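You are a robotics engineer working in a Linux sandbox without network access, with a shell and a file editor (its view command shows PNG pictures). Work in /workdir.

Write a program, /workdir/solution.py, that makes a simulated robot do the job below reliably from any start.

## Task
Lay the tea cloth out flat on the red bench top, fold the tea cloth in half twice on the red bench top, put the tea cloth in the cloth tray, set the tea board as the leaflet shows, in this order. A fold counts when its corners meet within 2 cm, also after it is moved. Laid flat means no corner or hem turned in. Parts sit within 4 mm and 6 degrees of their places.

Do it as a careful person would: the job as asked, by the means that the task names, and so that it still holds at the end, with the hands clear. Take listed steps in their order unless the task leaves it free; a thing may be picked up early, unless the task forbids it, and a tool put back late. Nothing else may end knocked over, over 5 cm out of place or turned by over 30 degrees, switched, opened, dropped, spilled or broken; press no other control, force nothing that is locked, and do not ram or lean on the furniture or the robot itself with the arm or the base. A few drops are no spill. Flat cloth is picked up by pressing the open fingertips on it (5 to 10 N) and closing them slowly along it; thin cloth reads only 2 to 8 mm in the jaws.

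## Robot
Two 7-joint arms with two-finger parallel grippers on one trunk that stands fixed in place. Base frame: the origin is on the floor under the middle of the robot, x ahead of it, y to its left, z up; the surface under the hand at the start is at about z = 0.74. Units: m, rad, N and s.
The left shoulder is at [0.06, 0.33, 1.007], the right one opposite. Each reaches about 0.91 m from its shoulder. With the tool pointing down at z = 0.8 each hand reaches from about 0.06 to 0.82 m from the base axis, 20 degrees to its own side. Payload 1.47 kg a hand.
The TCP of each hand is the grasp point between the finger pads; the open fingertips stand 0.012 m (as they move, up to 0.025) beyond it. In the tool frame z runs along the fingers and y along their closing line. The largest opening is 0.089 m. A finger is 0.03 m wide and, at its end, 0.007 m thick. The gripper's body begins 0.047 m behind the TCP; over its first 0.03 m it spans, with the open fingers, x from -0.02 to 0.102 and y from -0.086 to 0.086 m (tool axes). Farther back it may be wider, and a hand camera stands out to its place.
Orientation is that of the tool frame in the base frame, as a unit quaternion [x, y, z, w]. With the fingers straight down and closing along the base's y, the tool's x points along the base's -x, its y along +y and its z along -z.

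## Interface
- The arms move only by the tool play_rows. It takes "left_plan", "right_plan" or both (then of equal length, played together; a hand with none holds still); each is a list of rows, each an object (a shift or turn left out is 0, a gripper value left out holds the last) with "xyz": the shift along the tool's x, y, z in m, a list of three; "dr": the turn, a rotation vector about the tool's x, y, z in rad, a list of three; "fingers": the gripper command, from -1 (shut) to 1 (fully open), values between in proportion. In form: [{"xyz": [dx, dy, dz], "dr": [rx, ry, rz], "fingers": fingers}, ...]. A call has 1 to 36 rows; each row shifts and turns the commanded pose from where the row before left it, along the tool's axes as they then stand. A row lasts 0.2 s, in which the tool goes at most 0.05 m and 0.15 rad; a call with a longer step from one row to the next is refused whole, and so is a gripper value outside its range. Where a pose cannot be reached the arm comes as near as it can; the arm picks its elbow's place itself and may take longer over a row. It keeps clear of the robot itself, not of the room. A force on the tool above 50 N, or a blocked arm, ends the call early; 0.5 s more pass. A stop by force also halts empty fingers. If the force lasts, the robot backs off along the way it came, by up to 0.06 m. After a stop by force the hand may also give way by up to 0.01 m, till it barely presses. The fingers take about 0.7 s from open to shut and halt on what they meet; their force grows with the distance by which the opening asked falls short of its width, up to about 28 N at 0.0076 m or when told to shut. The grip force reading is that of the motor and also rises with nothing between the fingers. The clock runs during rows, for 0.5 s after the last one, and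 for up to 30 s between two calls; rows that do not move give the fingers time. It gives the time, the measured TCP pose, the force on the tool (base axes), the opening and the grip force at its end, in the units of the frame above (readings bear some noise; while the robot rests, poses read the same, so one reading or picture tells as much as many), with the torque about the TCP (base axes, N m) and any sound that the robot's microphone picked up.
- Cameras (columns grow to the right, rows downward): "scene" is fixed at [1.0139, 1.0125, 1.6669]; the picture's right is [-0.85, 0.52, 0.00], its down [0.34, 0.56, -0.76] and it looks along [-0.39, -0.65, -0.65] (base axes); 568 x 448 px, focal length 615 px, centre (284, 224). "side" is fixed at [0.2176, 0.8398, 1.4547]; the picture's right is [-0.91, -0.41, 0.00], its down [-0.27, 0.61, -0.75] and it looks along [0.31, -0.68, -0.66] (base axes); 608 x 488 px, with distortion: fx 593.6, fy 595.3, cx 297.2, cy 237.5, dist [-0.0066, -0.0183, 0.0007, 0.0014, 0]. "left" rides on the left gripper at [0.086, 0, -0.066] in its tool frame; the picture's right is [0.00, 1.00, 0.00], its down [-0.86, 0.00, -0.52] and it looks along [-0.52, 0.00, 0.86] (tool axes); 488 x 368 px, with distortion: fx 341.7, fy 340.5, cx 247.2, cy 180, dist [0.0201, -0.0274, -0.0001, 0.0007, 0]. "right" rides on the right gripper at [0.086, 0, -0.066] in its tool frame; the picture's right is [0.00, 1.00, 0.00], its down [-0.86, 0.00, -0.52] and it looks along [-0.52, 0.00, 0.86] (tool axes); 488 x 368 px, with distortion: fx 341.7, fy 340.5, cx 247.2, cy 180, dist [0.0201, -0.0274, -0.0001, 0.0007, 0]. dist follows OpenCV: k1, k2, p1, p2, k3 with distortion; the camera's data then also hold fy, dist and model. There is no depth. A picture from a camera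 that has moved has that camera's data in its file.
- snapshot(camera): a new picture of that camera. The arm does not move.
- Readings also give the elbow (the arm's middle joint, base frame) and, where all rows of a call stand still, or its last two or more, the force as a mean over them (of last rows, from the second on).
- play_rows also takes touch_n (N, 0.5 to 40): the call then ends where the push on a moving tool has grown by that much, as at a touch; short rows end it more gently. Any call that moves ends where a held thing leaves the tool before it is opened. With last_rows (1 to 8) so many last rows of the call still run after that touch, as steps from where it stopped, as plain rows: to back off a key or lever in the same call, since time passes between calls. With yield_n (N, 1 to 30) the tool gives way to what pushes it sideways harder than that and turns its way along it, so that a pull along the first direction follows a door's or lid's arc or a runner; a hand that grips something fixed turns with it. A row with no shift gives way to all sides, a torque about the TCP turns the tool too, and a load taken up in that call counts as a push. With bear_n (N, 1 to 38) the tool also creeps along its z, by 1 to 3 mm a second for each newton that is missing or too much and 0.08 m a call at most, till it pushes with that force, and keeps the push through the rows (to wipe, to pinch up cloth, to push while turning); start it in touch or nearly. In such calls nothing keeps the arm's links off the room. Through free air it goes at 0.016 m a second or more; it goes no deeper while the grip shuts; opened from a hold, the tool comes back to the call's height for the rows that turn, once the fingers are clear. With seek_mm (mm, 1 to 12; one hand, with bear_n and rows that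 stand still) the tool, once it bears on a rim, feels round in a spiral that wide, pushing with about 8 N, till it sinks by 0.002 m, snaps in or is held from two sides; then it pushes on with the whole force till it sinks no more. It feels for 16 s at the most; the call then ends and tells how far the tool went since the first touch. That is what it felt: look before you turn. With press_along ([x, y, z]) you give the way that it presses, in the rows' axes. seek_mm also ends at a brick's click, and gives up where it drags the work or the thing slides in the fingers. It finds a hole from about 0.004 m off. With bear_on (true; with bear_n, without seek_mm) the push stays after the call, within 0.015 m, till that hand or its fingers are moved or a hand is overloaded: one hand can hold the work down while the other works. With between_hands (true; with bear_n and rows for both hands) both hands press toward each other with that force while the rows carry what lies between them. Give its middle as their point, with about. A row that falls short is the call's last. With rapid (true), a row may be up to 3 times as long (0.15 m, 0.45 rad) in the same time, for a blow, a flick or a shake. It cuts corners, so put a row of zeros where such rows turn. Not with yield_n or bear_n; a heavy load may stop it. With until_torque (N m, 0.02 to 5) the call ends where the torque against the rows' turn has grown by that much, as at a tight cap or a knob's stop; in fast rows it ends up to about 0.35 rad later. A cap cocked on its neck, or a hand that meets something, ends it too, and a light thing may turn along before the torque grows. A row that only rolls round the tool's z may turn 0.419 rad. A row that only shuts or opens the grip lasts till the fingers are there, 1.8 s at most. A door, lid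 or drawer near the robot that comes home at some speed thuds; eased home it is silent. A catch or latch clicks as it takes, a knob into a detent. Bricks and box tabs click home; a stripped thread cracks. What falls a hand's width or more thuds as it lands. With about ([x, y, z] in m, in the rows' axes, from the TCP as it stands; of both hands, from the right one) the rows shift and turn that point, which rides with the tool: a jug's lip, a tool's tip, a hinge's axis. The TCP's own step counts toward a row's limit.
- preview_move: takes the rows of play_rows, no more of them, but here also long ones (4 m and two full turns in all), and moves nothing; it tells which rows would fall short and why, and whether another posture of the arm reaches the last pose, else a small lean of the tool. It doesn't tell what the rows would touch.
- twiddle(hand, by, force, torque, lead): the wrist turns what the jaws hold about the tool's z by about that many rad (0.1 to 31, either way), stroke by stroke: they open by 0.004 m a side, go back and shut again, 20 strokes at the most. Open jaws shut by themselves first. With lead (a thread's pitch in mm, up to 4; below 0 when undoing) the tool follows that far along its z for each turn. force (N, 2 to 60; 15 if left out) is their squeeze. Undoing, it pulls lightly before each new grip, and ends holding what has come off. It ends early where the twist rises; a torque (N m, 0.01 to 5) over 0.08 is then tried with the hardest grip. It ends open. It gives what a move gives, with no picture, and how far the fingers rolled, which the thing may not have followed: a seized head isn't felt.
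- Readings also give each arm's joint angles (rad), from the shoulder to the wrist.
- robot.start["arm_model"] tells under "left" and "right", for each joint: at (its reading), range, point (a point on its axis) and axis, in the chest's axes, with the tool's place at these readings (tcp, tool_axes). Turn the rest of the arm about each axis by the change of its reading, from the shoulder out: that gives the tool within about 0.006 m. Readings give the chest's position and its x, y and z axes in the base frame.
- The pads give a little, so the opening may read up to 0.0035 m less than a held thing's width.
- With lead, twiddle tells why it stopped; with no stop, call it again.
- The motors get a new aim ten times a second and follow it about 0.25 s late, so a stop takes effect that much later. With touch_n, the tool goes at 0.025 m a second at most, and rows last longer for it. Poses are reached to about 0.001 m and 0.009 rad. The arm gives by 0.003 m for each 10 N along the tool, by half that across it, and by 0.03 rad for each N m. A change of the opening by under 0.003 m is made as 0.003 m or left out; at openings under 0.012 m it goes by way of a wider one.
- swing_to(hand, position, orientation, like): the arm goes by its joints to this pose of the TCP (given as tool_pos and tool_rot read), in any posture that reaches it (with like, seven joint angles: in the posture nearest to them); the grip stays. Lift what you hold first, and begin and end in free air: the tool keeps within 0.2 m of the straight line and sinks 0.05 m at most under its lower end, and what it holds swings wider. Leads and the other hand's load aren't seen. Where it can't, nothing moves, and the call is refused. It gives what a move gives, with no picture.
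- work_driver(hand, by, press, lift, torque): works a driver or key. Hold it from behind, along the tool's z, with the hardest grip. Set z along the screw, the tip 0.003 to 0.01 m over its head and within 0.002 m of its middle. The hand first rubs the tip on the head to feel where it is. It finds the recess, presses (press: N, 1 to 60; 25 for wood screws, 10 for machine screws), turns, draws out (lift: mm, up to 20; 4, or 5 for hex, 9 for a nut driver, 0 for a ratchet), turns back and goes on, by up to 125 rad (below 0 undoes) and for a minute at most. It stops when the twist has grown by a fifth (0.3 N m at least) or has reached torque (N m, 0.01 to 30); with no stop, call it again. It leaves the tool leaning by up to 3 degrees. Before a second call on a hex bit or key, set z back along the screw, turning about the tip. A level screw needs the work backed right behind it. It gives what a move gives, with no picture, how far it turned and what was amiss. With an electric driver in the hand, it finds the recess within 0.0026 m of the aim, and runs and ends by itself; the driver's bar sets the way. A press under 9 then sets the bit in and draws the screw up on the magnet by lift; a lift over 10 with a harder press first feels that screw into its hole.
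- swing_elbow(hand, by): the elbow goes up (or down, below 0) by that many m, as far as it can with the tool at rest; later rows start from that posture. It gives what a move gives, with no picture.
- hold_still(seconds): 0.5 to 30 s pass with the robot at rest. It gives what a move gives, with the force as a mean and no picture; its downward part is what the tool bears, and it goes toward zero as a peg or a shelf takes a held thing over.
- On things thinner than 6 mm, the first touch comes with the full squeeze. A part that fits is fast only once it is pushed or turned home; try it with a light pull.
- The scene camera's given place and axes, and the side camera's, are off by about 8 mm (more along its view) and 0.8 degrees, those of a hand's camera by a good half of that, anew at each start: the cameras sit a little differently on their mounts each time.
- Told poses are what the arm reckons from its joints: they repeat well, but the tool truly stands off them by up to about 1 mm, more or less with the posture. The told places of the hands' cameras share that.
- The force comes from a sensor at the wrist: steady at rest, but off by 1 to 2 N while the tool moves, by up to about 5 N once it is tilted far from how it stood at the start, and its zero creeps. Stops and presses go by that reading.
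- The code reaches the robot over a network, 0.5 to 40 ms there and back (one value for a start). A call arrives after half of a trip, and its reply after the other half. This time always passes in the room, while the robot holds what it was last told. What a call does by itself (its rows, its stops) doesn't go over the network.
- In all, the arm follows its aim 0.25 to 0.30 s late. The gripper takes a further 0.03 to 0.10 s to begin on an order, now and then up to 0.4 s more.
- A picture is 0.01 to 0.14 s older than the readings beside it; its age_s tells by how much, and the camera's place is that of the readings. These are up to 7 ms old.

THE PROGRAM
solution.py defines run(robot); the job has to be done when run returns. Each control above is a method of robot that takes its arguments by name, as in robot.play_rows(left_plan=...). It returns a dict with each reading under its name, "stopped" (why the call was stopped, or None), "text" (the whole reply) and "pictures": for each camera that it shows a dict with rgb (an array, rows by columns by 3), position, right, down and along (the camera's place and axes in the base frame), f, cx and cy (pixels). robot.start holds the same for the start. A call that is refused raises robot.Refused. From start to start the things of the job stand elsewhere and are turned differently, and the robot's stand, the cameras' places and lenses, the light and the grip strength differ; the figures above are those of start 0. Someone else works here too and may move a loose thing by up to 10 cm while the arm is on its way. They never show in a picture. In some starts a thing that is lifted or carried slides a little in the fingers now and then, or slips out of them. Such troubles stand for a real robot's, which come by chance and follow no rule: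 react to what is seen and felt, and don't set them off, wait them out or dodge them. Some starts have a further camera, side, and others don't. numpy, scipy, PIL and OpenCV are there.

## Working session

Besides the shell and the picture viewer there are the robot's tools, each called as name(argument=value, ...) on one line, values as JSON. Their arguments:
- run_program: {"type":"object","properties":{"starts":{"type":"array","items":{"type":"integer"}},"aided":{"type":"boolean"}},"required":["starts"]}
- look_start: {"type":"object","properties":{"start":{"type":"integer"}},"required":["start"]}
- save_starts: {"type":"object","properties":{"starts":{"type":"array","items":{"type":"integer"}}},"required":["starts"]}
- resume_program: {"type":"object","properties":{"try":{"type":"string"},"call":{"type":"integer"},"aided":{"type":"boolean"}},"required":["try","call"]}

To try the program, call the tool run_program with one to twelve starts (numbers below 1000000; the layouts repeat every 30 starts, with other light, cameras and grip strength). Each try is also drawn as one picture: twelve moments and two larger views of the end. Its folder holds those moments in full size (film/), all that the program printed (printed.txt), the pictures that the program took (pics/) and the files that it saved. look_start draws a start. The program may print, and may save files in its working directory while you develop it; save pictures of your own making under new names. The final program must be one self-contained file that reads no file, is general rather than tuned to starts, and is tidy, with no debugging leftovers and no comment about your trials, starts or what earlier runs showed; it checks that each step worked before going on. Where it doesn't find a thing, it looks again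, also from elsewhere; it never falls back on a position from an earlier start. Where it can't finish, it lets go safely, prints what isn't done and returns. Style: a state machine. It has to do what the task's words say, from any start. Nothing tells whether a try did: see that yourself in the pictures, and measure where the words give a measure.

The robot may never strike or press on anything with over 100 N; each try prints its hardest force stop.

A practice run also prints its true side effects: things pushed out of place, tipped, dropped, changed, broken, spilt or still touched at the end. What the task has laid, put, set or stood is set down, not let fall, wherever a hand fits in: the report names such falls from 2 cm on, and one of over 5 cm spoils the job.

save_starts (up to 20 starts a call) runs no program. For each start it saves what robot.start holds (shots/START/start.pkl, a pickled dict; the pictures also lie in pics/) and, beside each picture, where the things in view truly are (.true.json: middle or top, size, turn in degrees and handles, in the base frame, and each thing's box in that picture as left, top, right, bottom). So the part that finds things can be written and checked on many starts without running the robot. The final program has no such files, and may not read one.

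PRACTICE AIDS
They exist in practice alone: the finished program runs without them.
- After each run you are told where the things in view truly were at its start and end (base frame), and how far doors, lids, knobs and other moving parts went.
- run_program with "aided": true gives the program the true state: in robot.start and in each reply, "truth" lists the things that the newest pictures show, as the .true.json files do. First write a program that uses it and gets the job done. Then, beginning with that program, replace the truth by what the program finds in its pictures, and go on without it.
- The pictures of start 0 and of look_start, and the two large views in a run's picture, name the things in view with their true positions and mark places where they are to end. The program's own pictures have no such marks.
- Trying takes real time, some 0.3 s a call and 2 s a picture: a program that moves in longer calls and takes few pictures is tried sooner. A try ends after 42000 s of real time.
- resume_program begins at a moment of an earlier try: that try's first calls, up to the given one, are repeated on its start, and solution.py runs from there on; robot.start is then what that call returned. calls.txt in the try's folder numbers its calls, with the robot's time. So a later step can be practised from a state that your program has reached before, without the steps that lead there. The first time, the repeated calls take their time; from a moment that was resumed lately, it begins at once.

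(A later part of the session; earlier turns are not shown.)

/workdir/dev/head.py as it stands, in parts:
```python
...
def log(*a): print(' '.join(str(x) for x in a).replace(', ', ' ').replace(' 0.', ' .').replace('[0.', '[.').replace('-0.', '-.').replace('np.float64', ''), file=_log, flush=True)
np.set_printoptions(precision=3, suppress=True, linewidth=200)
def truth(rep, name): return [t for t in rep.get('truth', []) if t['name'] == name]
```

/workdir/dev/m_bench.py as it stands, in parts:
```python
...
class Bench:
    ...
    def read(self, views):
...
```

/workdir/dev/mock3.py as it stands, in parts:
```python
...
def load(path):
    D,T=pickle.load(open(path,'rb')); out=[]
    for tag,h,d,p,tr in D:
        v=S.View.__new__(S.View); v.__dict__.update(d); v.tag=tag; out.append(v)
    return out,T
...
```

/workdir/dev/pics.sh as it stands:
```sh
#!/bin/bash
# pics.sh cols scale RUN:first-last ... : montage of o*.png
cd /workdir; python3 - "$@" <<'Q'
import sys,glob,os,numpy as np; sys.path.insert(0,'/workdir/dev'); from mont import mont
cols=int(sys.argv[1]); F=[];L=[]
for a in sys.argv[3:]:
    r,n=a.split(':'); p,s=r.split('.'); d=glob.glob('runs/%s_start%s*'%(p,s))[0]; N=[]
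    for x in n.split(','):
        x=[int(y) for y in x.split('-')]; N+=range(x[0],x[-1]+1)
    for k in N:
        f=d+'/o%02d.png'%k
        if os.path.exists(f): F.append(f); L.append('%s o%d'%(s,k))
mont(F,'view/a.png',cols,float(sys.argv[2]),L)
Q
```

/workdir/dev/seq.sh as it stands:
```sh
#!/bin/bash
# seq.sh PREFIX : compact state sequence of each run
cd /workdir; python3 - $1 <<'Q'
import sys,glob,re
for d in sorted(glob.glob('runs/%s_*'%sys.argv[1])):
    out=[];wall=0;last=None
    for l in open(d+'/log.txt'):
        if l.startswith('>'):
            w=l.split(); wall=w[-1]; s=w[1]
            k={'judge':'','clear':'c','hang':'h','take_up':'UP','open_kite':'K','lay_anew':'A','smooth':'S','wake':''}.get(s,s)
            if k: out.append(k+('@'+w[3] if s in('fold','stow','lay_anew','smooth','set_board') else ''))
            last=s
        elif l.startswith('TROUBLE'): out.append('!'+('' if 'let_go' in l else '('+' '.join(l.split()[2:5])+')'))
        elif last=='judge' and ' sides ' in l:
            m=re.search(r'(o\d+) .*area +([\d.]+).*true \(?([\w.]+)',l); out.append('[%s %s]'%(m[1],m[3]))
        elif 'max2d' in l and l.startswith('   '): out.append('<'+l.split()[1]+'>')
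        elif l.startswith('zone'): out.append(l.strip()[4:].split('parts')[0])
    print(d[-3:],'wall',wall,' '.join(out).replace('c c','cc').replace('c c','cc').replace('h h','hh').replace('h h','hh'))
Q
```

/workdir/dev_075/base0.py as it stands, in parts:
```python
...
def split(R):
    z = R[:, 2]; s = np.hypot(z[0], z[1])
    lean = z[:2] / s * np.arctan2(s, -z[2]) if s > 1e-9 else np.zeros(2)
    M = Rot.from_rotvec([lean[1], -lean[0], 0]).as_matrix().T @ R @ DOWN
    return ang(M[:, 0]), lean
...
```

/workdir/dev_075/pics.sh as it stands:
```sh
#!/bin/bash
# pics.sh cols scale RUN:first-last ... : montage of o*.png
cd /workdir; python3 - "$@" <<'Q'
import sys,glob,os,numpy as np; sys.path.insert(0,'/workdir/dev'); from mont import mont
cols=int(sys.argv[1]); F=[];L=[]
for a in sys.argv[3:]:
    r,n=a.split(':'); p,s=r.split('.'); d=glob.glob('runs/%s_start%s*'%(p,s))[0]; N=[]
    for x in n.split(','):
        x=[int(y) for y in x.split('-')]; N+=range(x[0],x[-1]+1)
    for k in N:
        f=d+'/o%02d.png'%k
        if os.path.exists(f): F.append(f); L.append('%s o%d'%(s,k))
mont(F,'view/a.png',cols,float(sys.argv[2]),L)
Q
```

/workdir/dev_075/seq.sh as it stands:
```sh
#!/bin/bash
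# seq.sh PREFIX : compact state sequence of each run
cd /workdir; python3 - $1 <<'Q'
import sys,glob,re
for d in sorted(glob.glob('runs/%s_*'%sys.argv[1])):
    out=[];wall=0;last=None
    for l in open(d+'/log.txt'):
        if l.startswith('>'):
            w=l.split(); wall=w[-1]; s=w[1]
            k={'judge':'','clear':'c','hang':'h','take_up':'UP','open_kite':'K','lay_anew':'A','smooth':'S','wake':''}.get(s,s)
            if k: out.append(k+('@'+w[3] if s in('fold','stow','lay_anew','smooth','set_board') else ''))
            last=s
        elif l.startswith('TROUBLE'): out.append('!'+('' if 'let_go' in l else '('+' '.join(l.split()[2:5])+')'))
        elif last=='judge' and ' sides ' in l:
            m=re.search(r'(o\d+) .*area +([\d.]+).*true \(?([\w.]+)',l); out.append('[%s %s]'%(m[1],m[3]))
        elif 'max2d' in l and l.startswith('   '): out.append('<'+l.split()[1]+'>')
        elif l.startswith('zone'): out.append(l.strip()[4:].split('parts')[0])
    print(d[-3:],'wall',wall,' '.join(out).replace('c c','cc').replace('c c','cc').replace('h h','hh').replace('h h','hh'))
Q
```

run_program(starts=[214,216,217,218,219,220,222,223,224,226,227,230], aided=true)

```text
start 214: the program ran to its end; ended at 1225 s after 861 calls; force stops 0; side effects: none; picture: runs/076_start214/film.png
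truly, at the start (base frame, m): tea cloth middle [0.512, -0.081, 0.756], its own corners [[0.51, 0.021, 0.741], [0.454, -0.047, 0.744], [0.437, -0.14, 0.741], [0.605, -0.126, 0.741]], 27% lying open; red bench top top [0.625, -0.07, 0.74], turned -90.0 degrees; tray top [0.699, 0.259, 0.745], turned -92.0 degrees; tea board middle [0.334, 0.207, 0.751], turned 79.0 degrees; brewing pot middle [0.441, -0.252, 0.771], turned -2.0 degrees; leaf caddy middle [0.265, -0.307, 0.772], turned -83.0 degrees; tasting cup middle [0.608, -0.369, 0.759], turned 133.0 degrees; tasting cup middle [0.276, -0.528, 0.759], turned 102.0 degrees; tasting cup middle [0.648, -0.234, 0.759], turned 61.0 degrees; tasting cup middle [0.465, -0.417, 0.759], turned -126.0 degrees; tea strainer middle [0.348, -0.268, 0.762], turned -31.0 degrees; pot lid middle [0.578, -0.532, 0.755], turned 126.0 degrees
truly, at the end (base frame, m): tea cloth middle [0.512, -0.081, 0.756], its own corners [[0.51, 0.021, 0.741], [0.454, -0.047, 0.744], [0.437, -0.14, 0.741], [0.605, -0.126, 0.741]], 27% lying open; red bench top top [0.625, -0.07, 0.74], turned -90.0 degrees; tea board middle [0.334, 0.207, 0.751], turned 79.0 degrees; leaf caddy middle [0.478, 0.14, 0.772], turned -46.0 degrees; tasting cup middle [0.604, -0.4, 0.759], turned 133.0 degrees; tasting cup middle [0.276, -0.528, 0.759], turned 102.0 degrees; tasting cup middle [0.482, 0.223, 0.759], turned 105.0 degrees; tasting cup middle [0.464, -0.501, 0.759], turned -134.0 degrees; tea strainer middle [0.46, 0.38, 0.762], turned 17.0 degrees; pot lid middle [0.578, -0.532, 0.755], turned 126.0 degrees
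clear: the pot is not where it was
clear: the pot is not where it was
clear: the pot is not where it was
clear: the pot is not where it was
clear: the pot is not where it was
clear: the pot is not where it was
clear: the pot is not where it was
clear: the pot is not where it was
clear: the pot is not where it was
clear: the pot is not where it was
clear: the pot is not where it was
clear: the pot is not where it was
clear: the pot is not where it was
clear: the pot is not where it was
clear: the pot is not where it was
clear: the pot is not where it was
clear: the pot is not where it was
clear: the pot is not where it was
clear: the pot is not where it was
clear: the pot is not where it was
clear: the pot is not where it was
Not done: lay the cloth flat, fold the cloth twice, put the cloth in the tray, set the tea board

start 216: the program ran to its end; ended at 1311 s after 715 calls; force stops 0; side effects: tc cloth is still touched; picture: runs/076_start216/film.png
truly, at the start (base frame, m): tea cloth middle [0.676, 0.258, 0.758], its own corners [[0.63, 0.337, 0.748], [0.624, 0.245, 0.741], [0.65, 0.155, 0.741], [0.764, 0.299, 0.741]], 26% lying open; red bench top top [0.775, 0.23, 0.74], turned -90.0 degrees; tray top [0.775, 0.59, 0.745], turned -93.0 degrees; tea board middle [0.491, 0.565, 0.751], turned -93.0 degrees; brewing pot middle [0.536, 0.004, 0.771], turned -94.0 degrees; leaf caddy middle [0.66, -0.177, 0.772], turned -104.0 degrees; tasting cup middle [0.456, 0.228, 0.759], turned 170.0 degrees; tasting cup middle [0.505, 0.102, 0.759], turned 127.0 degrees; tasting cup middle [0.448, -0.082, 0.759], turned -120.0 degrees; tasting cup middle [0.713, 0.022, 0.759], turned 70.0 degrees; tea strainer middle [0.531, -0.151, 0.762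], turned 78.0 degrees; pot lid middle [0.487, 0.324, 0.755], turned 27.0 degrees
truly, at the end (base frame, m): tea cloth middle [0.576, -0.121, 0.974], its own corners [[0.527, -0.214, 0.963], [0.576, -0.145, 1.118], [0.596, -0.139, 0.874], [0.611, -0.064, 0.795]], 16% lying open; red bench top top [0.775, 0.23, 0.74], turned -90.0 degrees; tray top [0.775, 0.59, 0.745], turned -93.0 degrees; tea board middle [0.491, 0.565, 0.751], turned -93.0 degrees; brewing pot middle [0.441, 0.781, 0.771], turned -6.0 degrees; leaf caddy middle [0.663, -0.28, 0.772], turned -114.0 degrees; tasting cup middle [0.456, 0.228, 0.759], turned 170.0 degrees; tasting cup middle [0.54, 0.76, 0.759], turned -165.0 degrees; tasting cup middle [0.621, 0.4, 0.759], turned -31.0 degrees; tasting cup middle [0.542, 0.239, 0.759], turned 85.0 degrees; tea strainer middle [0.561, 0.361, 0.762], turned 116.0 degrees; pot lid middle [0.487, 0.324, 0.755], turned 27.0 degrees

start 217: the program ran to its end; ended at 1312 s after 739 calls; force stops 0; side effects: tc cloth is still touched; picture: runs/076_start217/film.png
truly, at the start (base frame, m): tea cloth middle [0.622, 0.405, 0.758], its own corners [[0.636, 0.487, 0.746], [0.574, 0.431, 0.743], [0.559, 0.336, 0.741], [0.704, 0.379, 0.741]], 22% lying open; red bench top top [0.725, 0.38, 0.74], turned -90.0 degrees; tray top [0.678, 0.738, 0.745], turned -79.0 degrees; tea board middle [0.45, 0.727, 0.751], turned -90.0 degrees; brewing pot middle [0.664, 0.238, 0.771], turned -24.0 degrees; leaf caddy middle [0.517, 0.163, 0.772], turned 164.0 degrees; tasting cup middle [0.624, 0.001, 0.759], turned 120.0 degrees; tasting cup middle [0.41, 0.315, 0.759], turned 118.0 degrees; tasting cup middle [0.536, 0.042, 0.759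], turned 52.0 degrees; tasting cup middle [0.451, -0.056, 0.759], turned 16.0 degrees; tea strainer middle [0.667, 0.098, 0.762], turned -138.0 degrees; pot lid middle [0.532, -0.077, 0.755], turned -9.0 degrees
truly, at the end (base frame, m): tea cloth middle [0.505, -0.076, 1.052], its own corners [[0.519, -0.124, 1.143], [0.519, -0.106, 1.153], [0.486, -0.142, 0.927], [0.568, -0.044, 0.953]], 14% lying open; red bench top top [0.725, 0.38, 0.74], turned -90.0 degrees; tray top [0.678, 0.738, 0.745], turned -79.0 degrees; tea board middle [0.45, 0.727, 0.751], turned -90.0 degrees; brewing pot middle [0.664, 0.238, 0.771], turned -24.0 degrees; leaf caddy middle [0.519, 0.241, 0.772], turned 174.0 degrees; tasting cup middle [0.441, 0.24, 0.759], turned 134.0 degrees; tasting cup middle [0.41, 0.315, 0.759], turned 118.0 degrees; tasting cup middle [0.379, 0.4, 0.759], turned 96.0 degrees; tasting cup middle [0.48, 0.361, 0.759], turned 64.0 degrees; tea strainer middle [0.72, 0.3, 0.762], turned 160.0 degrees; pot lid middle [0.481, 0.461, 0.755], turned 48.0 degrees
lay_anew: the arms have no room at that hem
lay_anew: the arms have no room at that hem
lay_anew: the arms have no room at that hem
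open_kite: no corner of the cloth shows

start 218: the program ran to its end; ended at 1338 s after 867 calls; force stops 0; side effects: tc cloth is still touched; picture: runs/076_start218/film.png
truly, at the start (base frame, m): tea cloth middle [0.501, 0.036, 0.759], its own corners [[0.471, 0.122, 0.746], [0.45, 0.027, 0.741], [0.454, -0.044, 0.741], [0.579, 0.053, 0.741]], 21% lying open; red bench top top [0.625, 0.03, 0.74], turned -90.0 degrees; tray top [0.669, 0.295, 0.745], turned -107.0 degrees; tea board middle [0.349, 0.399, 0.751], turned -97.0 degrees; brewing pot middle [0.374, -0.094, 0.771], turned 120.0 degrees; leaf caddy middle [0.332, -0.394, 0.772], turned 180.0 degrees; tasting cup middle [0.463, -0.182, 0.759], turned -103.0 degrees; tasting cup middle [0.66, -0.232, 0.759], turned 76.0 degrees; tasting cup middle [0.59, -0.337, 0.759], turned 146.0 degrees; tasting cup middle [0.279, -0.298, 0.759], turned 82.0 degrees; tea strainer middle [0.574, -0.449, 0.762], turned 20.0 degrees; pot lid middle [0.448, -0.303, 0.755], turned -93.0 degrees; cloth tray middle [0.669, 0.295, 0.749], turned -107.0 degrees; leaflet middle [0.841, -0.09, 0.873], turned -84.0 degrees
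truly, at the end (base frame, m): tea cloth middle [0.484, 0.049, 1.025], its own corners [[0.478, 0.067, 1.165], [0.559, 0.065, 0.912], [0.512, 0.129, 0.938], [0.478, 0.08, 1.147]], 12% lying open; red bench top top [0.625, 0.03, 0.74], turned -90.0 degrees; tray top [0.669, 0.295, 0.745], turned -107.0 degrees; tea board middle [0.349, 0.399, 0.751], turned -97.0 degrees; brewing pot middle [0.5, 0.48, 0.771], turned -167.0 degrees; leaf caddy middle [0.332, -0.394, 0.772], turned 180.0 degrees; tasting cup middle [0.479, 0.38, 0.759], turned -44.0 degrees; tasting cup middle [0.66, -0.3, 0.759], turned 65.0 degrees; tasting cup middle [0.579, -0.241, 0.759], turned 147.0 degrees; tasting cup middle [0.279, -0.298, 0.759], turned 82.0 degrees; tea strainer middle [0.574, -0.449, 0.762], turned 20.0 degrees; pot lid middle [0.441, -0.379, 0.755], turned -107.0 degrees
fold: the short side was not taken whole

start 219: the program ran to its end; ended at 1341 s after 681 calls; force stops 0; side effects: none; picture: runs/076_start219/film.png
truly, at the start (base frame, m): tea cloth middle [0.506, -0.036, 0.763], its own corners [[0.491, 0.062, 0.741], [0.457, -0.034, 0.751], [0.448, -0.115, 0.741], [0.588, -0.014, 0.743]], 20% lying open; red bench top top [0.725, 0.03, 0.74], turned -90.0 degrees; tray top [0.672, 0.292, 0.745], turned -91.0 degrees; tea board middle [0.442, 0.287, 0.751], turned -98.0 degrees; brewing pot middle [0.67, -0.285, 0.771], turned -132.0 degrees; leaf caddy middle [0.587, -0.145, 0.772], turned -177.0 degrees; tasting cup middle [0.496, -0.534, 0.759], turned 5.0 degrees; tasting cup middle [0.412, -0.312, 0.759], turned 139.0 degrees; tasting cup middle [0.693, -0.416, 0.759], turned -79.0 degrees; tasting cup middle [0.489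, -0.395, 0.759], turned -146.0 degrees; tea strainer middle [0.415, -0.159, 0.762], turned -159.0 degrees; pot lid middle [0.408, 0.048, 0.755], turned 124.0 degrees; cloth tray middle [0.672, 0.292, 0.749], turned -91.0 degrees
truly, at the end (base frame, m): tea cloth middle [0.541, -0.071, 0.742], its own corners [[0.692, -0.22, 0.743], [0.397, -0.217, 0.741], [0.395, 0.046, 0.741], [0.682, 0.075, 0.741]], 96% lying open; red bench top top [0.725, 0.03, 0.74], turned -90.0 degrees; tray top [0.672, 0.292, 0.745], turned -91.0 degrees; tea board middle [0.442, 0.287, 0.751], turned -98.0 degrees; brewing pot middle [0.636, -0.321, 0.771], turned -112.0 degrees; leaf caddy middle [0.68, 0.5, 0.772], turned -118.0 degrees; tasting cup middle [0.496, -0.534, 0.759], turned 5.0 degrees; tasting cup middle [0.395, -0.419, 0.759], turned 125.0 degrees; tasting cup middle [0.693, -0.416, 0.759], turned -79.0 degrees; tasting cup middle [0.498, -0.42, 0.759], turned -154.0 degrees; tea strainer middle [0.579, 0.5, 0.762], turned -62.0 degrees; pot lid middle [0.479, 0.48, 0.755], turned 161.0 degrees

start 220: the program ran to its end; ended at 1338 s after 735 calls; force stops 0; side effects: none; picture: runs/076_start220/film.png
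truly, at the start (base frame, m): tea cloth middle [0.414, 0.09, 0.759], its own corners [[0.393, 0.176, 0.748], [0.357, 0.097, 0.75], [0.357, 0.002, 0.741], [0.526, 0.127, 0.741]], 28% lying open; red bench top top [0.625, 0.13, 0.74], turned -90.0 degrees; tray top [0.687, 0.433, 0.745], turned -117.0 degrees; tea board middle [0.349, 0.358, 0.751], turned 84.0 degrees; brewing pot middle [0.559, -0.043, 0.771], turned 21.0 degrees; leaf caddy middle [0.449, -0.247, 0.772], turned 27.0 degrees; tasting cup middle [0.304, -0.073, 0.759], turned -35.0 degrees; tasting cup middle [0.412, -0.327, 0.759], turned -89.0 degrees; tasting cup middle [0.562, -0.313, 0.759], turned 28.0 degrees; tasting cup middle [0.398, -0.127, 0.759], turned -48.0 degrees; tea strainer middle [0.551, -0.151, 0.762], turned -20.0 degrees; pot lid middle [0.399, -0.043, 0.755], turned -143.0 degrees; leaflet middle [0.84, -0.029, 0.873], turned -79.0 degrees
truly, at the end (base frame, m): tea cloth middle [0.689, 0.44, 0.751], its own corners [[0.669, 0.535, 0.746], [0.67, 0.535, 0.749], [0.668, 0.532, 0.763], [0.659, 0.527, 0.762]], 25% lying open; red bench top top [0.625, 0.13, 0.74], turned -90.0 degrees; tray top [0.687, 0.433, 0.745], turned -117.0 degrees; tea board middle [0.349, 0.358, 0.751], turned 84.0 degrees; brewing pot middle [0.307, 0.314, 0.783], turned 53.0 degrees; leaf caddy middle [0.441, -0.36, 0.772], turned 10.0 degrees; tasting cup middle [0.498, 0.28, 0.759], turned 26.0 degrees; tasting cup middle [0.3, -0.299, 0.759], turned -97.0 degrees; tasting cup middle [0.562, -0.313, 0.759], turned 28.0 degrees; tasting cup middle [0.498, 0.518, 0.759], turned 28.0 degrees; tea strainer middle [0.307, 0.314, 0.8], turned 28.0 degrees; pot lid middle [0.4, 0.56, 0.755],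 turned -15.0 degrees; cloth tray middle [0.687, 0.433, 0.749], turned -117.0 degrees
clear: the right hand fell short
clear: the right hand fell short
clear: the grip on the cup is not right
survey: the left hand fell short

start 222: the program ran to its end; ended at 1331 s after 748 calls; force stops 0; side effects: tc cloth is still touched; picture: runs/076_start222/film.png
truly, at the start (base frame, m): tea cloth middle [0.553, 0.324, 0.758], its own corners [[0.533, 0.417, 0.743], [0.497, 0.333, 0.741], [0.488, 0.249, 0.741], [0.655, 0.351, 0.741]], 28% lying open; red bench top top [0.675, 0.28, 0.74], turned -90.0 degrees; tray top [0.662, 0.624, 0.745], turned -60.0 degrees; tea board middle [0.384, 0.574, 0.751], turned -97.0 degrees; brewing pot middle [0.589, -0.127, 0.771], turned -39.0 degrees; leaf caddy middle [0.372, 0.29, 0.772], turned 89.0 degrees; tasting cup middle [0.545, -0.236, 0.759], turned -100.0 degrees; tasting cup middle [0.432, 0.162, 0.759], turned 61.0 degrees; tasting cup middle [0.473, -0.131, 0.759], turned -133.0 degrees; tasting cup middle [0.335, 0.148, 0.759], turned 1.0 degrees; tea strainer middle [0.596, 0.093, 0.762], turned -179.0 degrees; pot lid middle [0.495, -0.007, 0.755], turned -23.0 degrees; leaflet middle [0.818, 0.13, 0.873], turned -74.0 degrees
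truly, at the end (base frame, m): tea cloth middle [0.492, 0.119, 1.011], its own corners [[0.471, 0.085, 0.814], [0.498, 0.157, 0.969], [0.481, 0.143, 1.135], [0.488, 0.196, 0.971]], 13% lying open; red bench top top [0.675, 0.28, 0.74], turned -90.0 degrees; tray top [0.662, 0.624, 0.745], turned -60.0 degrees; tea board middle [0.384, 0.574, 0.751], turned -97.0 degrees; brewing pot middle [0.682, -0.24, 0.771], turned -52.0 degrees; leaf caddy middle [0.372, 0.29, 0.772], turned 89.0 degrees; tasting cup middle [0.583, -0.24, 0.759], turned -99.0 degrees; tasting cup middle [0.5, 0.481, 0.759], turned 47.0 degrees; tasting cup middle [0.421, 0.36, 0.759], turned -81.0 degrees; tasting cup middle [0.341, 0.36, 0.759], turned 7.0 degrees; tea strainer middle [0.48, 0.76, 0.762], turned -110.0 degrees; pot lid middle [0.581, -0.34, 0.755], turned -60.0 degrees
open_kite: the cloth does not open from this corner
hang: no tip of the hanging cloth shows
open_kite: no corner of the cloth shows
open_kite: the cloth does not open from this corner

start 223: the program ran to its end; ended at 1363 s after 712 calls; force stops 0; side effects: none; picture: runs/076_start223/film.png
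truly, at the start (base frame, m): tea cloth middle [0.564, 0.229, 0.761], its own corners [[0.541, 0.318, 0.745], [0.512, 0.222, 0.741], [0.513, 0.144, 0.741], [0.665, 0.235, 0.741]], 24% lying open; red bench top top [0.675, 0.18, 0.74], turned -90.0 degrees; tray top [0.665, 0.487, 0.745], turned -110.0 degrees; tea board middle [0.383, 0.517, 0.751], turned -97.0 degrees; brewing pot middle [0.597, -0.224, 0.771], turned 108.0 degrees; leaf caddy middle [0.502, -0.236, 0.772], turned 156.0 degrees; tasting cup middle [0.384, -0.251, 0.759], turned 108.0 degrees; tasting cup middle [0.385, 0.134, 0.759], turned 40.0 degrees; tasting cup middle [0.623, -0.047, 0.759], turned 145.0 degrees; tasting cup middle [0.391, -0.031, 0.759], turned -81.0 degrees; tea strainer middle [0.49, -0.115, 0.762], turned 145.0 degrees; pot lid middle [0.386, -0.117, 0.755], turned 97.0 degrees; leaflet middle [0.825, -0.027, 0.873], turned -103.0 degrees; cloth tray middle [0.665, 0.487, 0.749], turned -110.0 degrees
truly, at the end (base frame, m): tea cloth middle [0.417, 0.101, 0.745], its own corners [[0.343, 0.171, 0.743], [0.342, 0.169, 0.744], [0.346, 0.17, 0.748], [0.346, 0.16, 0.752]], 26% lying open; red bench top top [0.675, 0.18, 0.74], turned -90.0 degrees; tray top [0.665, 0.487, 0.745], turned -110.0 degrees; tea board middle [0.383, 0.517, 0.751], turned -97.0 degrees; brewing pot middle [0.597, -0.224, 0.771], turned 108.0 degrees; leaf caddy middle [0.5, -0.34, 0.772], turned 144.0 degrees; tasting cup middle [0.38, -0.339, 0.759], turned 92.0 degrees; tasting cup middle [0.501, 0.7, 0.759], turned 111.0 degrees; tasting cup middle [0.621, -0.32, 0.759], turned 117.0 degrees; tasting cup middle [0.401, 0.721, 0.759], turned 15.0 degrees; tea strainer middle [0.579,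 -0.4, 0.762], turned 110.0 degrees; pot lid middle [0.382, 0.299, 0.755], turned 146.0 degrees

start 224: the program ran to its end; ended at 1333 s after 807 calls; force stops 0; side effects: none; picture: runs/076_start224/film.png
truly, at the start (base frame, m): tea cloth middle [0.569, 0.057, 0.759], its own corners [[0.524, 0.139, 0.746], [0.523, 0.045, 0.741], [0.541, -0.043, 0.741], [0.64, 0.071, 0.742]], 22% lying open; red bench top top [0.675, 0.08, 0.74], turned -90.0 degrees; tray top [0.577, 0.357, 0.745], turned -85.0 degrees; tea board middle [0.371, 0.356, 0.751], turned -89.0 degrees; brewing pot middle [0.425, -0.395, 0.771], turned 86.0 degrees; leaf caddy middle [0.507, -0.144, 0.772], turned 62.0 degrees; tasting cup middle [0.363, -0.001, 0.759], turned 176.0 degrees; tasting cup middle [0.504, -0.27, 0.759], turned -63.0 degrees; tasting cup middle [0.403, -0.206, 0.759], turned -165.0 degrees; tasting cup middle [0.58, -0.346, 0.759], turned -46.0 degrees; tea strainer middle [0.677, -0.164, 0.762], turned 114.0 degrees; pot lid middle [0.378, -0.302, 0.755], turned 66.0 degrees; cloth tray middle [0.577, 0.357, 0.749], turned -85.0 degrees
truly, at the end (base frame, m): tea cloth middle [0.493, -0.023, 0.745], its own corners [[0.626, 0.122, 0.741], [0.341, 0.096, 0.742], [0.442, -0.123, 0.741], [0.604, -0.153, 0.743]], 82% lying open; red bench top top [0.675, 0.08, 0.74], turned -90.0 degrees; tray top [0.577, 0.357, 0.745], turned -85.0 degrees; tea board middle [0.371, 0.356, 0.751], turned -89.0 degrees; brewing pot middle [0.425, -0.395, 0.771], turned 86.0 degrees; leaf caddy middle [0.679, -0.34, 0.772], turned 38.0 degrees; tasting cup middle [0.36, 0.559, 0.759], turned -100.0 degrees; tasting cup middle [0.52, -0.42, 0.759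], turned -83.0 degrees; tasting cup middle [0.339, -0.44, 0.759], turned 156.0 degrees; tasting cup middle [0.58, -0.346, 0.759], turned -46.0 degrees; tea strainer middle [0.618, -0.26, 0.762], turned 85.0 degrees; pot lid middle [0.419, -0.499, 0.755], turned 35.0 degrees; cloth tray middle [0.577, 0.357, 0.749], turned -85.0 degrees
stow: the pinch holds no cloth

start 226: the program ran to its end; ended at 1008 s after 689 calls; force stops 0; side effects: none; picture: runs/076_start226/film.png
truly, at the start (base frame, m): tea cloth middle [0.597, 0.28, 0.762], its own corners [[0.566, 0.375, 0.742], [0.537, 0.287, 0.755], [0.526, 0.192, 0.741], [0.707, 0.289, 0.741]], 26% lying open; red bench top top [0.725, 0.23, 0.74], turned -90.0 degrees; tray top [0.758, 0.529, 0.745], turned -96.0 degrees; tea board middle [0.423, 0.496, 0.751], turned -90.0 degrees; brewing pot middle [0.682, -0.111, 0.771], turned -125.0 degrees; leaf caddy middle [0.456, 0.116, 0.772], turned -19.0 degrees; tasting cup middle [0.41, 0.295, 0.759], turned 160.0 degrees; tasting cup middle [0.491, 0.006, 0.759], turned 117.0 degrees; tasting cup middle [0.557, -0.067, 0.759], turned 169.0 degrees; tasting cup middle [0.649, 0.08, 0.759], turned 81.0 degrees; tea strainer middle [0.51, -0.184, 0.762], turned 166.0 degrees; pot lid middle [0.418, 0.206, 0.755], turned 53.0 degrees
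truly, at the end (base frame, m): tea cloth middle [0.597, 0.28, 0.762], its own corners [[0.566, 0.375, 0.742], [0.537, 0.287, 0.755], [0.526, 0.192, 0.741], [0.707, 0.289, 0.741]], 26% lying open; red bench top top [0.725, 0.23, 0.74], turned -90.0 degrees; tray top [0.758, 0.529, 0.745], turned -96.0 degrees; tea board middle [0.423, 0.496, 0.751], turned -90.0 degrees; brewing pot middle [0.682, -0.111, 0.771], turned -125.0 degrees; leaf caddy middle [0.48, 0.26, 0.772], turned 1.0 degrees; tasting cup middle [0.41, 0.295, 0.759], turned 160.0 degrees; tasting cup middle [0.491, 0.006, 0.759], turned 117.0 degrees; tasting cup middle [0.557, -0.067, 0.759], turned 169.0 degrees; tasting cup middle [0.649, 0.08, 0.759], turned 81.0 degrees; tea strainer middle [0.51, -0.184, 0.762], turned 166.0 degrees; pot lid middle [0.418, 0.206, 0.755], turned 53.0 degrees
clear: the pot is not where it was
clear: the pot is not where it was
clear: the pot is not where it was
clear: the pot is not where it was
clear: the pot is not where it was
clear: the pot is not where it was
clear: the pot is not where it was
clear: the pot is not where it was
clear: the pot is not where it was
clear: the pot is not where it was
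clear: the pot is not where it was
clear: the pot is not where it was
clear: the pot is not where it was
clear: the pot is not where it was
clear: the pot is not where it was
clear: the pot is not where it was
clear: the pot is not where it was
clear: the pot is not where it was
clear: the pot is not where it was
clear: the pot is not where it was
clear: the pot is not where it was
Not done: lay the cloth flat, fold the cloth twice, put the cloth in the tray, set the tea board

start 227: the program ran to its end; ended at 1310 s after 680 calls; force stops 0; side effects: none; picture: runs/076_start227/film.png
truly, at the start (base frame, m): tea cloth middle [0.639, -0.038, 0.757], its own corners [[0.628, 0.06, 0.744], [0.582, -0.018, 0.741], [0.562, -0.111, 0.741], [0.726, -0.059, 0.742]], 25% lying open; red bench top top [0.725, 0.03, 0.74], turned -90.0 degrees; tray top [0.741, 0.363, 0.745], turned -68.0 degrees; tea board middle [0.452, 0.388, 0.751], turned -84.0 degrees; brewing pot middle [0.426, -0.268, 0.771], turned -46.0 degrees; leaf caddy middle [0.632, -0.284, 0.772], turned -25.0 degrees; tasting cup middle [0.408, 0.042, 0.759], turned -174.0 degrees; tasting cup middle [0.751, -0.375, 0.759], turned 174.0 degrees; tasting cup middle [0.415, -0.125, 0.759], turned 65.0 degrees; tasting cup middle [0.552, -0.166, 0.759], turned 52.0 degrees; tea strainer middle [0.56, -0.495, 0.762], turned -150.0 degrees; pot lid middle [0.383, -0.402, 0.755], turned -79.0 degrees; cloth tray middle [0.741, 0.363, 0.749], turned -68.0 degrees
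truly, at the end (base frame, m): tea cloth middle [0.536, -0.007, 0.743], its own corners [[0.681, 0.114, 0.741], [0.407, 0.137, 0.751], [0.388, -0.151, 0.742], [0.675, -0.146, 0.741]], 91% lying open; red bench top top [0.725, 0.03, 0.74], turned -90.0 degrees; tray top [0.741, 0.363, 0.745], turned -68.0 degrees; tea board middle [0.452, 0.388, 0.751], turned -84.0 degrees; brewing pot middle [0.48, -0.38, 0.771], turned -63.0 degrees; leaf caddy middle [0.632, -0.284, 0.772], turned -25.0 degrees; tasting cup middle [0.401, 0.58, 0.759], turned -102.0 degrees; tasting cup middle [0.751, -0.375, 0.759], turned 174.0 degrees; tasting cup middle [0.58, 0.52, 0.759], turned 133.0 degrees; tasting cup middle [0.578, -0.36, 0.759], turned 19.0 degrees; tea strainer middle [0.56, -0.495, 0.762], turned -150.0 degrees; pot lid middle [0.383, -0.402, 0.755], turned -79.0 degrees
open_kite: the left hand fell short
fold: the folds are not clean

start 230: the program ran to its end; ended at 1317 s after 717 calls; force stops 1, the hardest at 50 N; side effects: tc cloth is still touched; picture: runs/076_start230/film.png
truly, at the start (base frame, m): tea cloth middle [0.641, 0.176, 0.757], its own corners [[0.642, 0.268, 0.746], [0.588, 0.207, 0.741], [0.57, 0.106, 0.741], [0.739, 0.162, 0.766]], 24% lying open; red bench top top [0.725, 0.23, 0.74], turned -90.0 degrees; tray top [0.697, 0.589, 0.745], turned -70.0 degrees; tea board middle [0.444, 0.588, 0.751], turned -83.0 degrees; brewing pot middle [0.42, 0.313, 0.771], turned 59.0 degrees; leaf caddy middle [0.471, 0.052, 0.772], turned -155.0 degrees; tasting cup middle [0.694, -0.193, 0.759], turned -142.0 degrees; tasting cup middle [0.533, -0.132, 0.759], turned 151.0 degrees; tasting cup middle [0.658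, -0.095, 0.759], turned -123.0 degrees; tasting cup middle [0.407, -0.154, 0.759], turned 165.0 degrees; tea strainer middle [0.537, -0.232, 0.762], turned -131.0 degrees; pot lid middle [0.444, -0.252, 0.755], turned 149.0 degrees; cloth tray middle [0.697, 0.589, 0.749], turned -70.0 degrees
truly, at the end (base frame, m): tea cloth middle [0.501, 0.013, 1.048], its own corners [[0.519, -0.005, 0.977], [0.461, 0.06, 0.91], [0.5, -0.007, 0.953], [0.545, -0.005, 1.082]], 17% lying open; red bench top top [0.725, 0.23, 0.74], turned -90.0 degrees; tray top [0.697, 0.589, 0.745], turned -70.0 degrees; tea board middle [0.444, 0.588, 0.751], turned -83.0 degrees; brewing pot middle [0.42, 0.313, 0.771], turned 59.0 degrees; leaf caddy middle [0.479, 0.38, 0.772], turned -115.0 degrees; tasting cup middle [0.699, -0.261, 0.759], turned -147.0 degrees; tasting cup middle [0.56, 0.34, 0.759], turned -164.0 degrees; tasting cup middle [0.64, -0.339, 0.759], turned -145.0 degrees; tasting cup middle [0.501, 0.26, 0.759], turned -153.0 degrees; tea strainer middle [0.58, -0.261, 0.762], turned -135.0 degrees; pot lid middle [0.439, -0.381, 0.755], turned 130.0 degrees
lay_anew: the arms have no room at that hem
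lay_anew: the arms have no room at that hem
open_kite: the cloth does not open from this corner
open_kite: a move was stopped: stopped in row 13 (right hand): the force on the tool passed its limit at 50 N (the readings are from after the stop) (hand on the other arm); the commanded pose is now the measured one
open_kite: no corner of the cloth shows
```

```bash
cd /workdir; sed -i "s/'smooth':'S'/'smooth':'S','turn_over':'T','set_board':'b'/; s/'stow','lay_anew','smooth','set_board')/'stow','turn_over')/" dev/seq.sh; dev/seq.sh 076 | grep -v "^21[4]\|^226" | sed 's/\[o\([0-9]*\) 0\?/[\1 /g' | cut -c1-700
```

```text
216 wall 3487  [ .575 -.02 ] near .375 far .825  ccccccc [1 .26] UP hh K K [5 .86] S [6 .94] S [7 .95] S [8 .94] T@341 [9 .61] UP hhh K K K [15 .29] A [16 .31] A [17 .31] A [18 .28] UP hhhh
217 wall 3516  [ .52  -.025] near .32 far .775  ccccccc [1 .22] UP hh K K [5 .41] A [6 .51] A [7 .8] S [8 .91] S [9 .99] fold@350 <12> stow@395 <12> judge_tray <13> UP hh K [18 .77] A !(arms have no) [19 .77] A !(arms have no) [20 .77] A !(arms have no) [21 .77] UP hh K K !(corner of the) [25 .39] UP hhh
218 wall 4034  [ .48  -.015] near .225 far .72  ccccc [1 .21] UP hhhhhh K [4 .65] A [5 .86] S [6 .91] S [7 .96] S [8 .99] fold@454 !(short side was) [13 .29] UP hhhhhhhhhhhh
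219 wall 1979  [ .53  -.055] near .33 far .755  ccccccc [1 .2] UP hh K K [5 .86] S [6 .94] S [7 .98] S [8 .95] S [9 .95] A [10 .91] S [11 .96] S [12 .95] S [13 .96] S [14 .96] A [15 .94] S [16 .94] S [17 .94] S
220 wall 1992  [.48  .005] near .225 far .705  c !(right hand fell) survey c !(right hand fell) survey cc !(grip on the) survey ccccccc [1 .28] UP hh K [4 .6] A [5 .81] S [6 .93] S [7 .97] S [8 .99] fold@531 <15> stow@579 <15> judge_tray <14> survey !(left hand fell) survey b b b b
222 wall 3962  [.48 .02] near .275 far .695  cccccccc [1 .28] UP hh K K K K K K !(cloth does not) [11 .32] UP h !(tip of the) [12 .31] UP hh K K K !(corner of the) [18 .36] UP hh K K K K K K !(cloth does not) [26 .46] UP hhh
223 wall 2863  [.48  .035] near .275 far .705  cccccccc [1 .24] UP hh K [4 .84] A [5 .9] S [6 .93] S [7 .98] fold@369 <20> stow@417 <20> judge_tray UP hh K [16 .8] A [17 .94] S [18 .97] S [19 .91] S [20 .98] fold@657 <11> stow@712
224 wall 3320  [.48 .  ] near .275 far .75  ccccccc [1 .22] UP hhh K [4 .77] A [5 .88] S [6 .96] S [7 .99] fold@382 <8> stow@430 <8> !(pinchholds no) survey c [13 .24] <8> stow@484 <8> judge_tray <9> UP hhhhhhhh K
227 wall 2989  [.525 .   ] near .325 far .76  ccccc [1 .25] UP hh K K !(left hand fell) [4 .21] UP hh K [7 .67] A [8 .85] S [9 .76] A [10 .88] S [11 .95] S [12 .98] fold@460 !(folds are not) [17 .29] UP hh K K [22 .67] A [23 .91] S
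230 wall 3502  [.52 .  ] near .32 far .725  cccccccc [1 .24] UP hh K K K [8 .47] A [9 .61] A !(arms have no) [10 .61] A !(arms have no) [11 .61] UP hh K K K K K K !(cloth does not) [19 .34] UP hh K K K !(move was stopped:) [23 .34] UP hh K K !(corner of the) [27 .29] UP h
```

```bash
cd /workdir; grep "^>" runs/076_start219/log.txt | awk '{printf "%s:%d ", $2, $6-p; p=$6}' | cut -c1-900; echo; grep -c straighten runs/076_start219/log.txt; grep straighten runs/076_start219/log.txt | sed -n 10,16p; grep -h ELBOW runs/076_*/log.txt | sort -t'[' -k2 | awk '{print $4}' | sort | uniq -c | sort -k2 | tail -4; grep -hE "SHORT" runs/076_*/log.txt | cut -c1-200; for s in 217 223 224 220; do grep -A3 -h "> judge_tray" runs/076_start$s/log.txt | grep " o[0-9]" | cut -c1-120; done; ls runs/076_start226/pics | tail -3
```

```text
wake:0 clear:64 clear:21 clear:22 clear:22 clear:44 clear:45 clear:47 judge:8 take_up:8 hang:15 hang:42 open_kite:18 open_kite:19 judge:111 smooth:9 judge:55 smooth:9 judge:55 smooth:10 judge:49 smooth:9 judge:57 lay_anew:8 judge:46 smooth:9 judge:61 smooth:9 judge:61 smooth:8 judge:57 smooth:9 judge:62 lay_anew:9 judge:48 smooth:9 judge:60 smooth:8 judge:53 smooth:9 judge:58 

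53
straighten left [-1.651 -.265  .904]
straighten right [-.145 -.267 -.372]
straighten left [-.218 -.154 -.356]
straighten right [-.169 -.265 -.349]
straighten left [-.279 -.145 -.302]
straighten right [-.168 -.269 -.349]
straighten left [-.227 -.148 -.349]
      2 .224
      4 .225
      2 .227
      2 .234
SHORT right [ .44  -.27   1.1    3.142  .     .   ] [ .433 -.319  1.097  3.142 -.004 -.002] [.002 -.346 .023 2.016 .005 1.477 .023]
SHORT right [ .44  -.27   1.1    3.142  .     .   ] [ .435 -.311  1.097 -3.142 -.002 -.   ] [.003 -.342 .038 2.012 .014 1.473 .037]
SHORT left [.681 .7   1.139 3.142 .545 .   ] [.68  .661 1.14  3.142 .543 .002] [-3.061 -.911 1.604 1.021 1.431 1.567 -.953]
SHORT left [ .717  .073  1.063  4.712  .167 -.267] [ .71   .053  1.064 -1.604  .153 -.305] [.419 .719 -.194 .834 .382 1.37 1.791]
  o15 sides [151 108 149 132] area .211 cuts [12  3  3  2] dent 11 true (0.21 array([ 4 11  4 13]) array([13 11]))
  o13 sides [188 146 161 139] area .287 cuts [ 4 -2 -2  9] dent 17 true (0.29 array([  3  19  93 106]) array([107  17]))
  o15 sides [ 96 160 114 147] area .189 cuts [ 2  0 12 19] dent 11 true (0.19 array([ 9  7 12  6]) array([12 11]))
  o14 sides [149 148 149 139] area .248 cuts [3 2 4 9] dent 3 true (0.25 array([20  3 14 10]) array([17 19]))
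734_right.png
738_right.json
738_right.png
```

```bash
cd /workdir; dev/pics.sh 5 0.62 076.217:14,15 076.223:12,13 076.224:12,14,15 076.220:13,14 076.227:16; grep -h "stow yaw\|over tray\|held" runs/076_start{217,223,224,220}/log.txt | grep -A1 -B1 "stow yaw" | cut -c1-130
```

```text
   held | l [.423 .061 .757] w0.0076 
stow yaw -4.69 turn 1.74 lean [.113 .083] trail [ .191 -.982]
over tray max2d 13 max3d 13 [[6 0 8] [-5 -2 6] [-7 0 6] [5 3 7]] top .788
--
   held | l [.41  .12  .758] w0.0115 
stow yaw -1.48 turn -.42 lean [. .] trail [-.946  .326]
over tray max2d 105 max3d 105 [[25 17 11] [17 0 13] [-68 -29 1] [25 14 10]] top .788
--
   held | l [.39  .091 .758] w0.0073 
stow yaw -1.54 turn .06 lean [. .] trail [-.996 -.087]
over tray max2d 11 max3d 15 [[-4 3 14] [-4 -5 17] [6 -1 6] [1 2 6]] top .795
--
   held | l [.414 .086 .759] w0.0065 
stow yaw -1.49 turn -.55 lean [. .] trail [-.891  .454]
over tray max2d 14 max3d 22 [[3 3 6] [3 3 9] [2 -1 23] [-8 -6 23]] top .781
```

View /workdir/view/a.png

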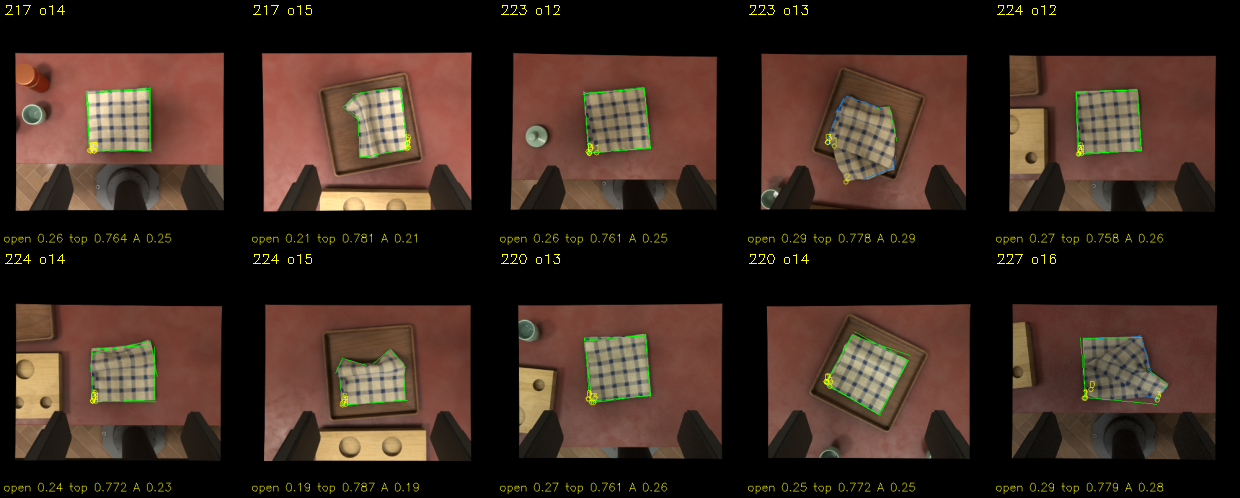

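```bash
cd /workdir; ls runs/076_*/corner_*; for s in 180 181 182 185 195; do grep -B1 -h "stow yaw" runs/075_start$s/log.txt | grep held; grep -h " o[0-9]* sides" runs/075_start$s/log.txt | tail -1 | cut -c1-70; done; python3 - <<'Q'
import pickle,glob,numpy as np,cv2
rows=[]
for f in ['217/corner_bench13','217/corner_tray15','224/corner_tray15','220/corner_tray14']:
    g=glob.glob('runs/076_start'+f[:-2]+'*.pkl')[0]
    V,quad,C=pickle.load(open(g,'rb')); ims=[cv2.resize(v['rgb'][:330,24:464,::-1],(400,300)) for v,t in V]
    while len(ims)<3: ims.append(np.zeros((300,400,3),np.uint8))
    rows.append(np.hstack(ims))
cv2.imwrite('view/a.png',np.vstack(rows))
Q
```

```text
runs/076_start217/corner_bench13.pkl
runs/076_start217/corner_tray15.pkl
runs/076_start220/corner_bench12.pkl
runs/076_start220/corner_tray14.pkl
runs/076_start223/corner_bench11.pkl
runs/076_start223/corner_bench25.pkl
runs/076_start223/corner_tray13.pkl
runs/076_start224/corner_bench11.pkl
runs/076_start224/corner_tray15.pkl
runs/076_start227/corner_bench16.pkl
   held | l [.425 .09  .757] w0.0067 
  o12 sides [137 161 148 145] area .254 cuts [16  6  5  8] dent 5 true
   held | l [.41  .075 .759] w0.0081 
  o16 sides [152 123 144 116] area .206 cuts [ 3 -3  8  1] dent 7 true
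   held | l [.414 .081 .759] w0.0059 
  o14 sides [148 149 153 131] area .245 cuts [5 3 6 3] dent 3 true (0.
   held | l [.412 .087 .759] w0.0071 
  o21 sides [123 155 130 145] area .221 cuts [4 5 0 9] dent 5 true (0.
   held | l [.35  .122 .759] w0.0065 
  o16 sides [157 150 149 135] area .254 cuts [3 3 2 2] dent 4 true (0.
```

View /workdir/view/a.png

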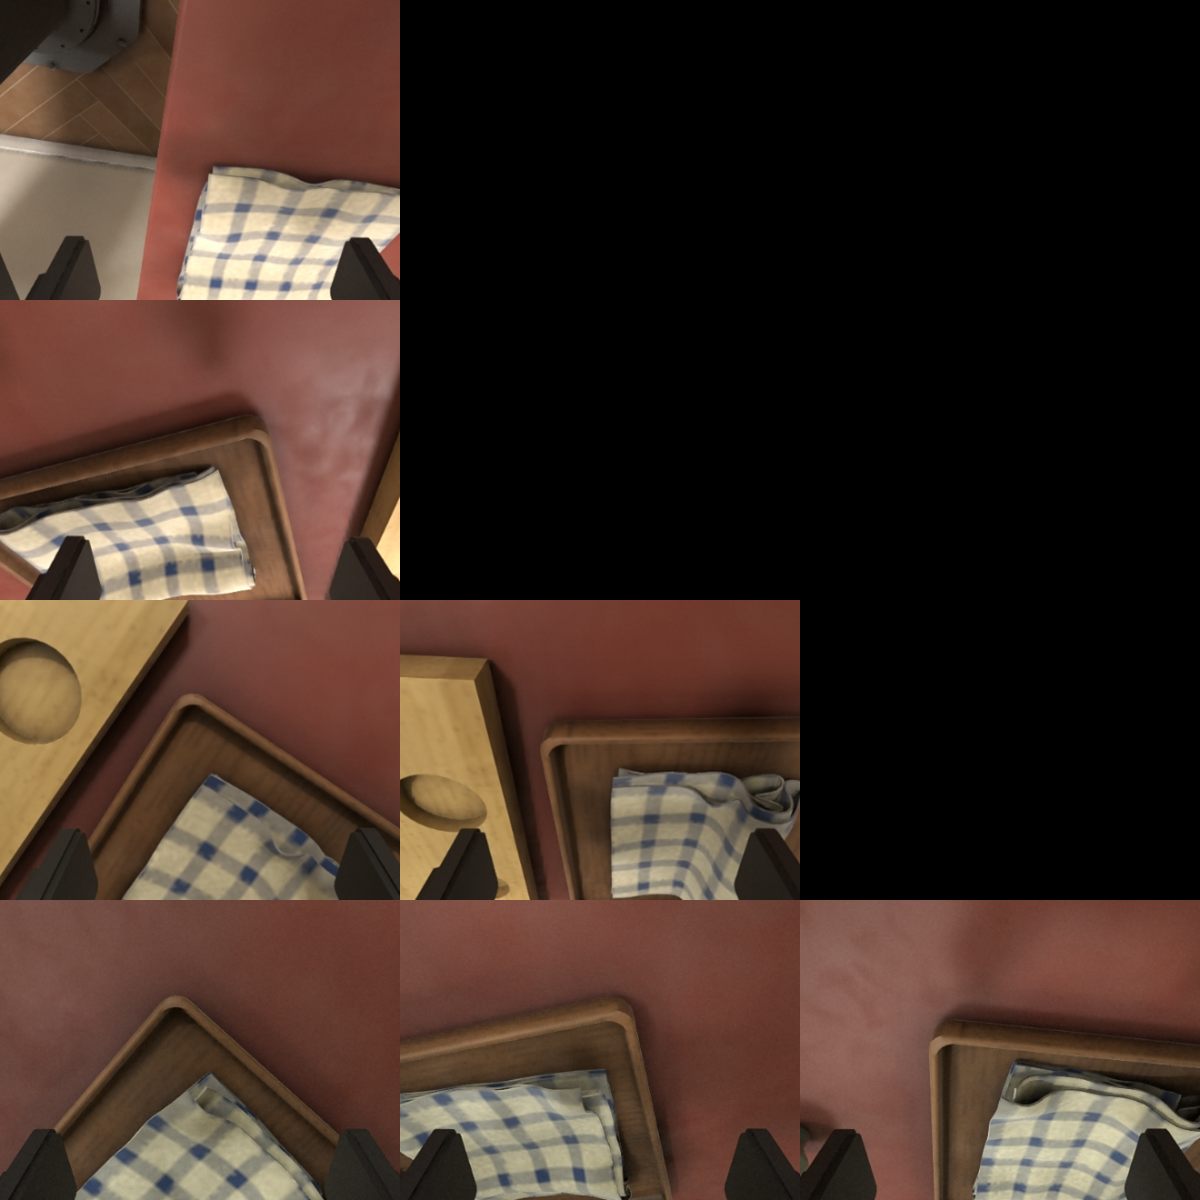

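```bash
cd /workdir; python3 - <<'Q'
import glob,re
for d in sorted(glob.glob('runs/076_*')):
    out=[];L=open(d+'/log.txt').read().split('\n> ')
    for i,b in enumerate(L):
        if b.startswith('take_up'): out.append('||')
        if b.startswith('open_kite'):
            m=re.search(r'kite ([\d.]+) \[([\d.]+) ([\d.]+)',b); o=re.findall(r' o(\d+) ',b)
            if m: out.append('%s:%s t%.0f %d/%d %s'%(o[0],'',float(m[1])/1.57,float(m[2])*1000,float(m[3])*1000,'-' if len(o)<2 else 'OK' if b.count('held')>1 else 'x'))
    print(d[-3:],' '.join(out).replace(': ',':'))
Q
dev/pics.sh 6 0.5 076.222:2-10 076.230:2-7,12-18 076.216:2-4,10-14
```

```text
214 
216 || 2:t0 92/62 - 3:t2 80/138 OK || 10:t0 100/114 x 12:t2 40/30 - 13:t1 138/198 OK ||
217 || 2:t0 84/88 - 3:t2 162/132 OK || 16:t0 30/122 OK || 22:t0 58/50 - 23:t2 176/96 x ||
218 || 2:t0 168/144 OK ||
219 || 2:t0 70/80 - 3:t2 200/150 OK
220 || 2:t0 114/136 OK
222 || 2:t0 180/64 x 4:t2 52/156 x 6:t1 42/68 - 7:t0 108/60 x 9:t2 50/148 x || || 13:t0 42/108 x 15:t2 58/104 x || 19:t0 32/28 - 20:t2 32/60 - 21:t1 32/30 - 22:t0 32/28 x 24:t2 28/100 x ||
223 || 2:t0 196/226 OK || 14:t0 76/120 OK
224 || 2:t0 116/186 OK || 16:t0 166/166 OK
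226 
227 || 2:t0 84/64 - 3:t2 128/88 - || 5:t0 162/176 OK || 18:t0 166/30 x 20:t2 52/122 OK
230 || 2:t0 100/138 x 4:t2 138/106 x 6:t1 130/108 OK || 12:t0 36/32 - 13:t2 48/36 - 14:t1 56/92 - 15:t0 160/34 x 17:t2 28/30 x || 20:t0 32/48 - 21:t2 42/34 - 22:t1 68/202 - || 24:t0 96/32 - 25:t2 118/128 x ||
```

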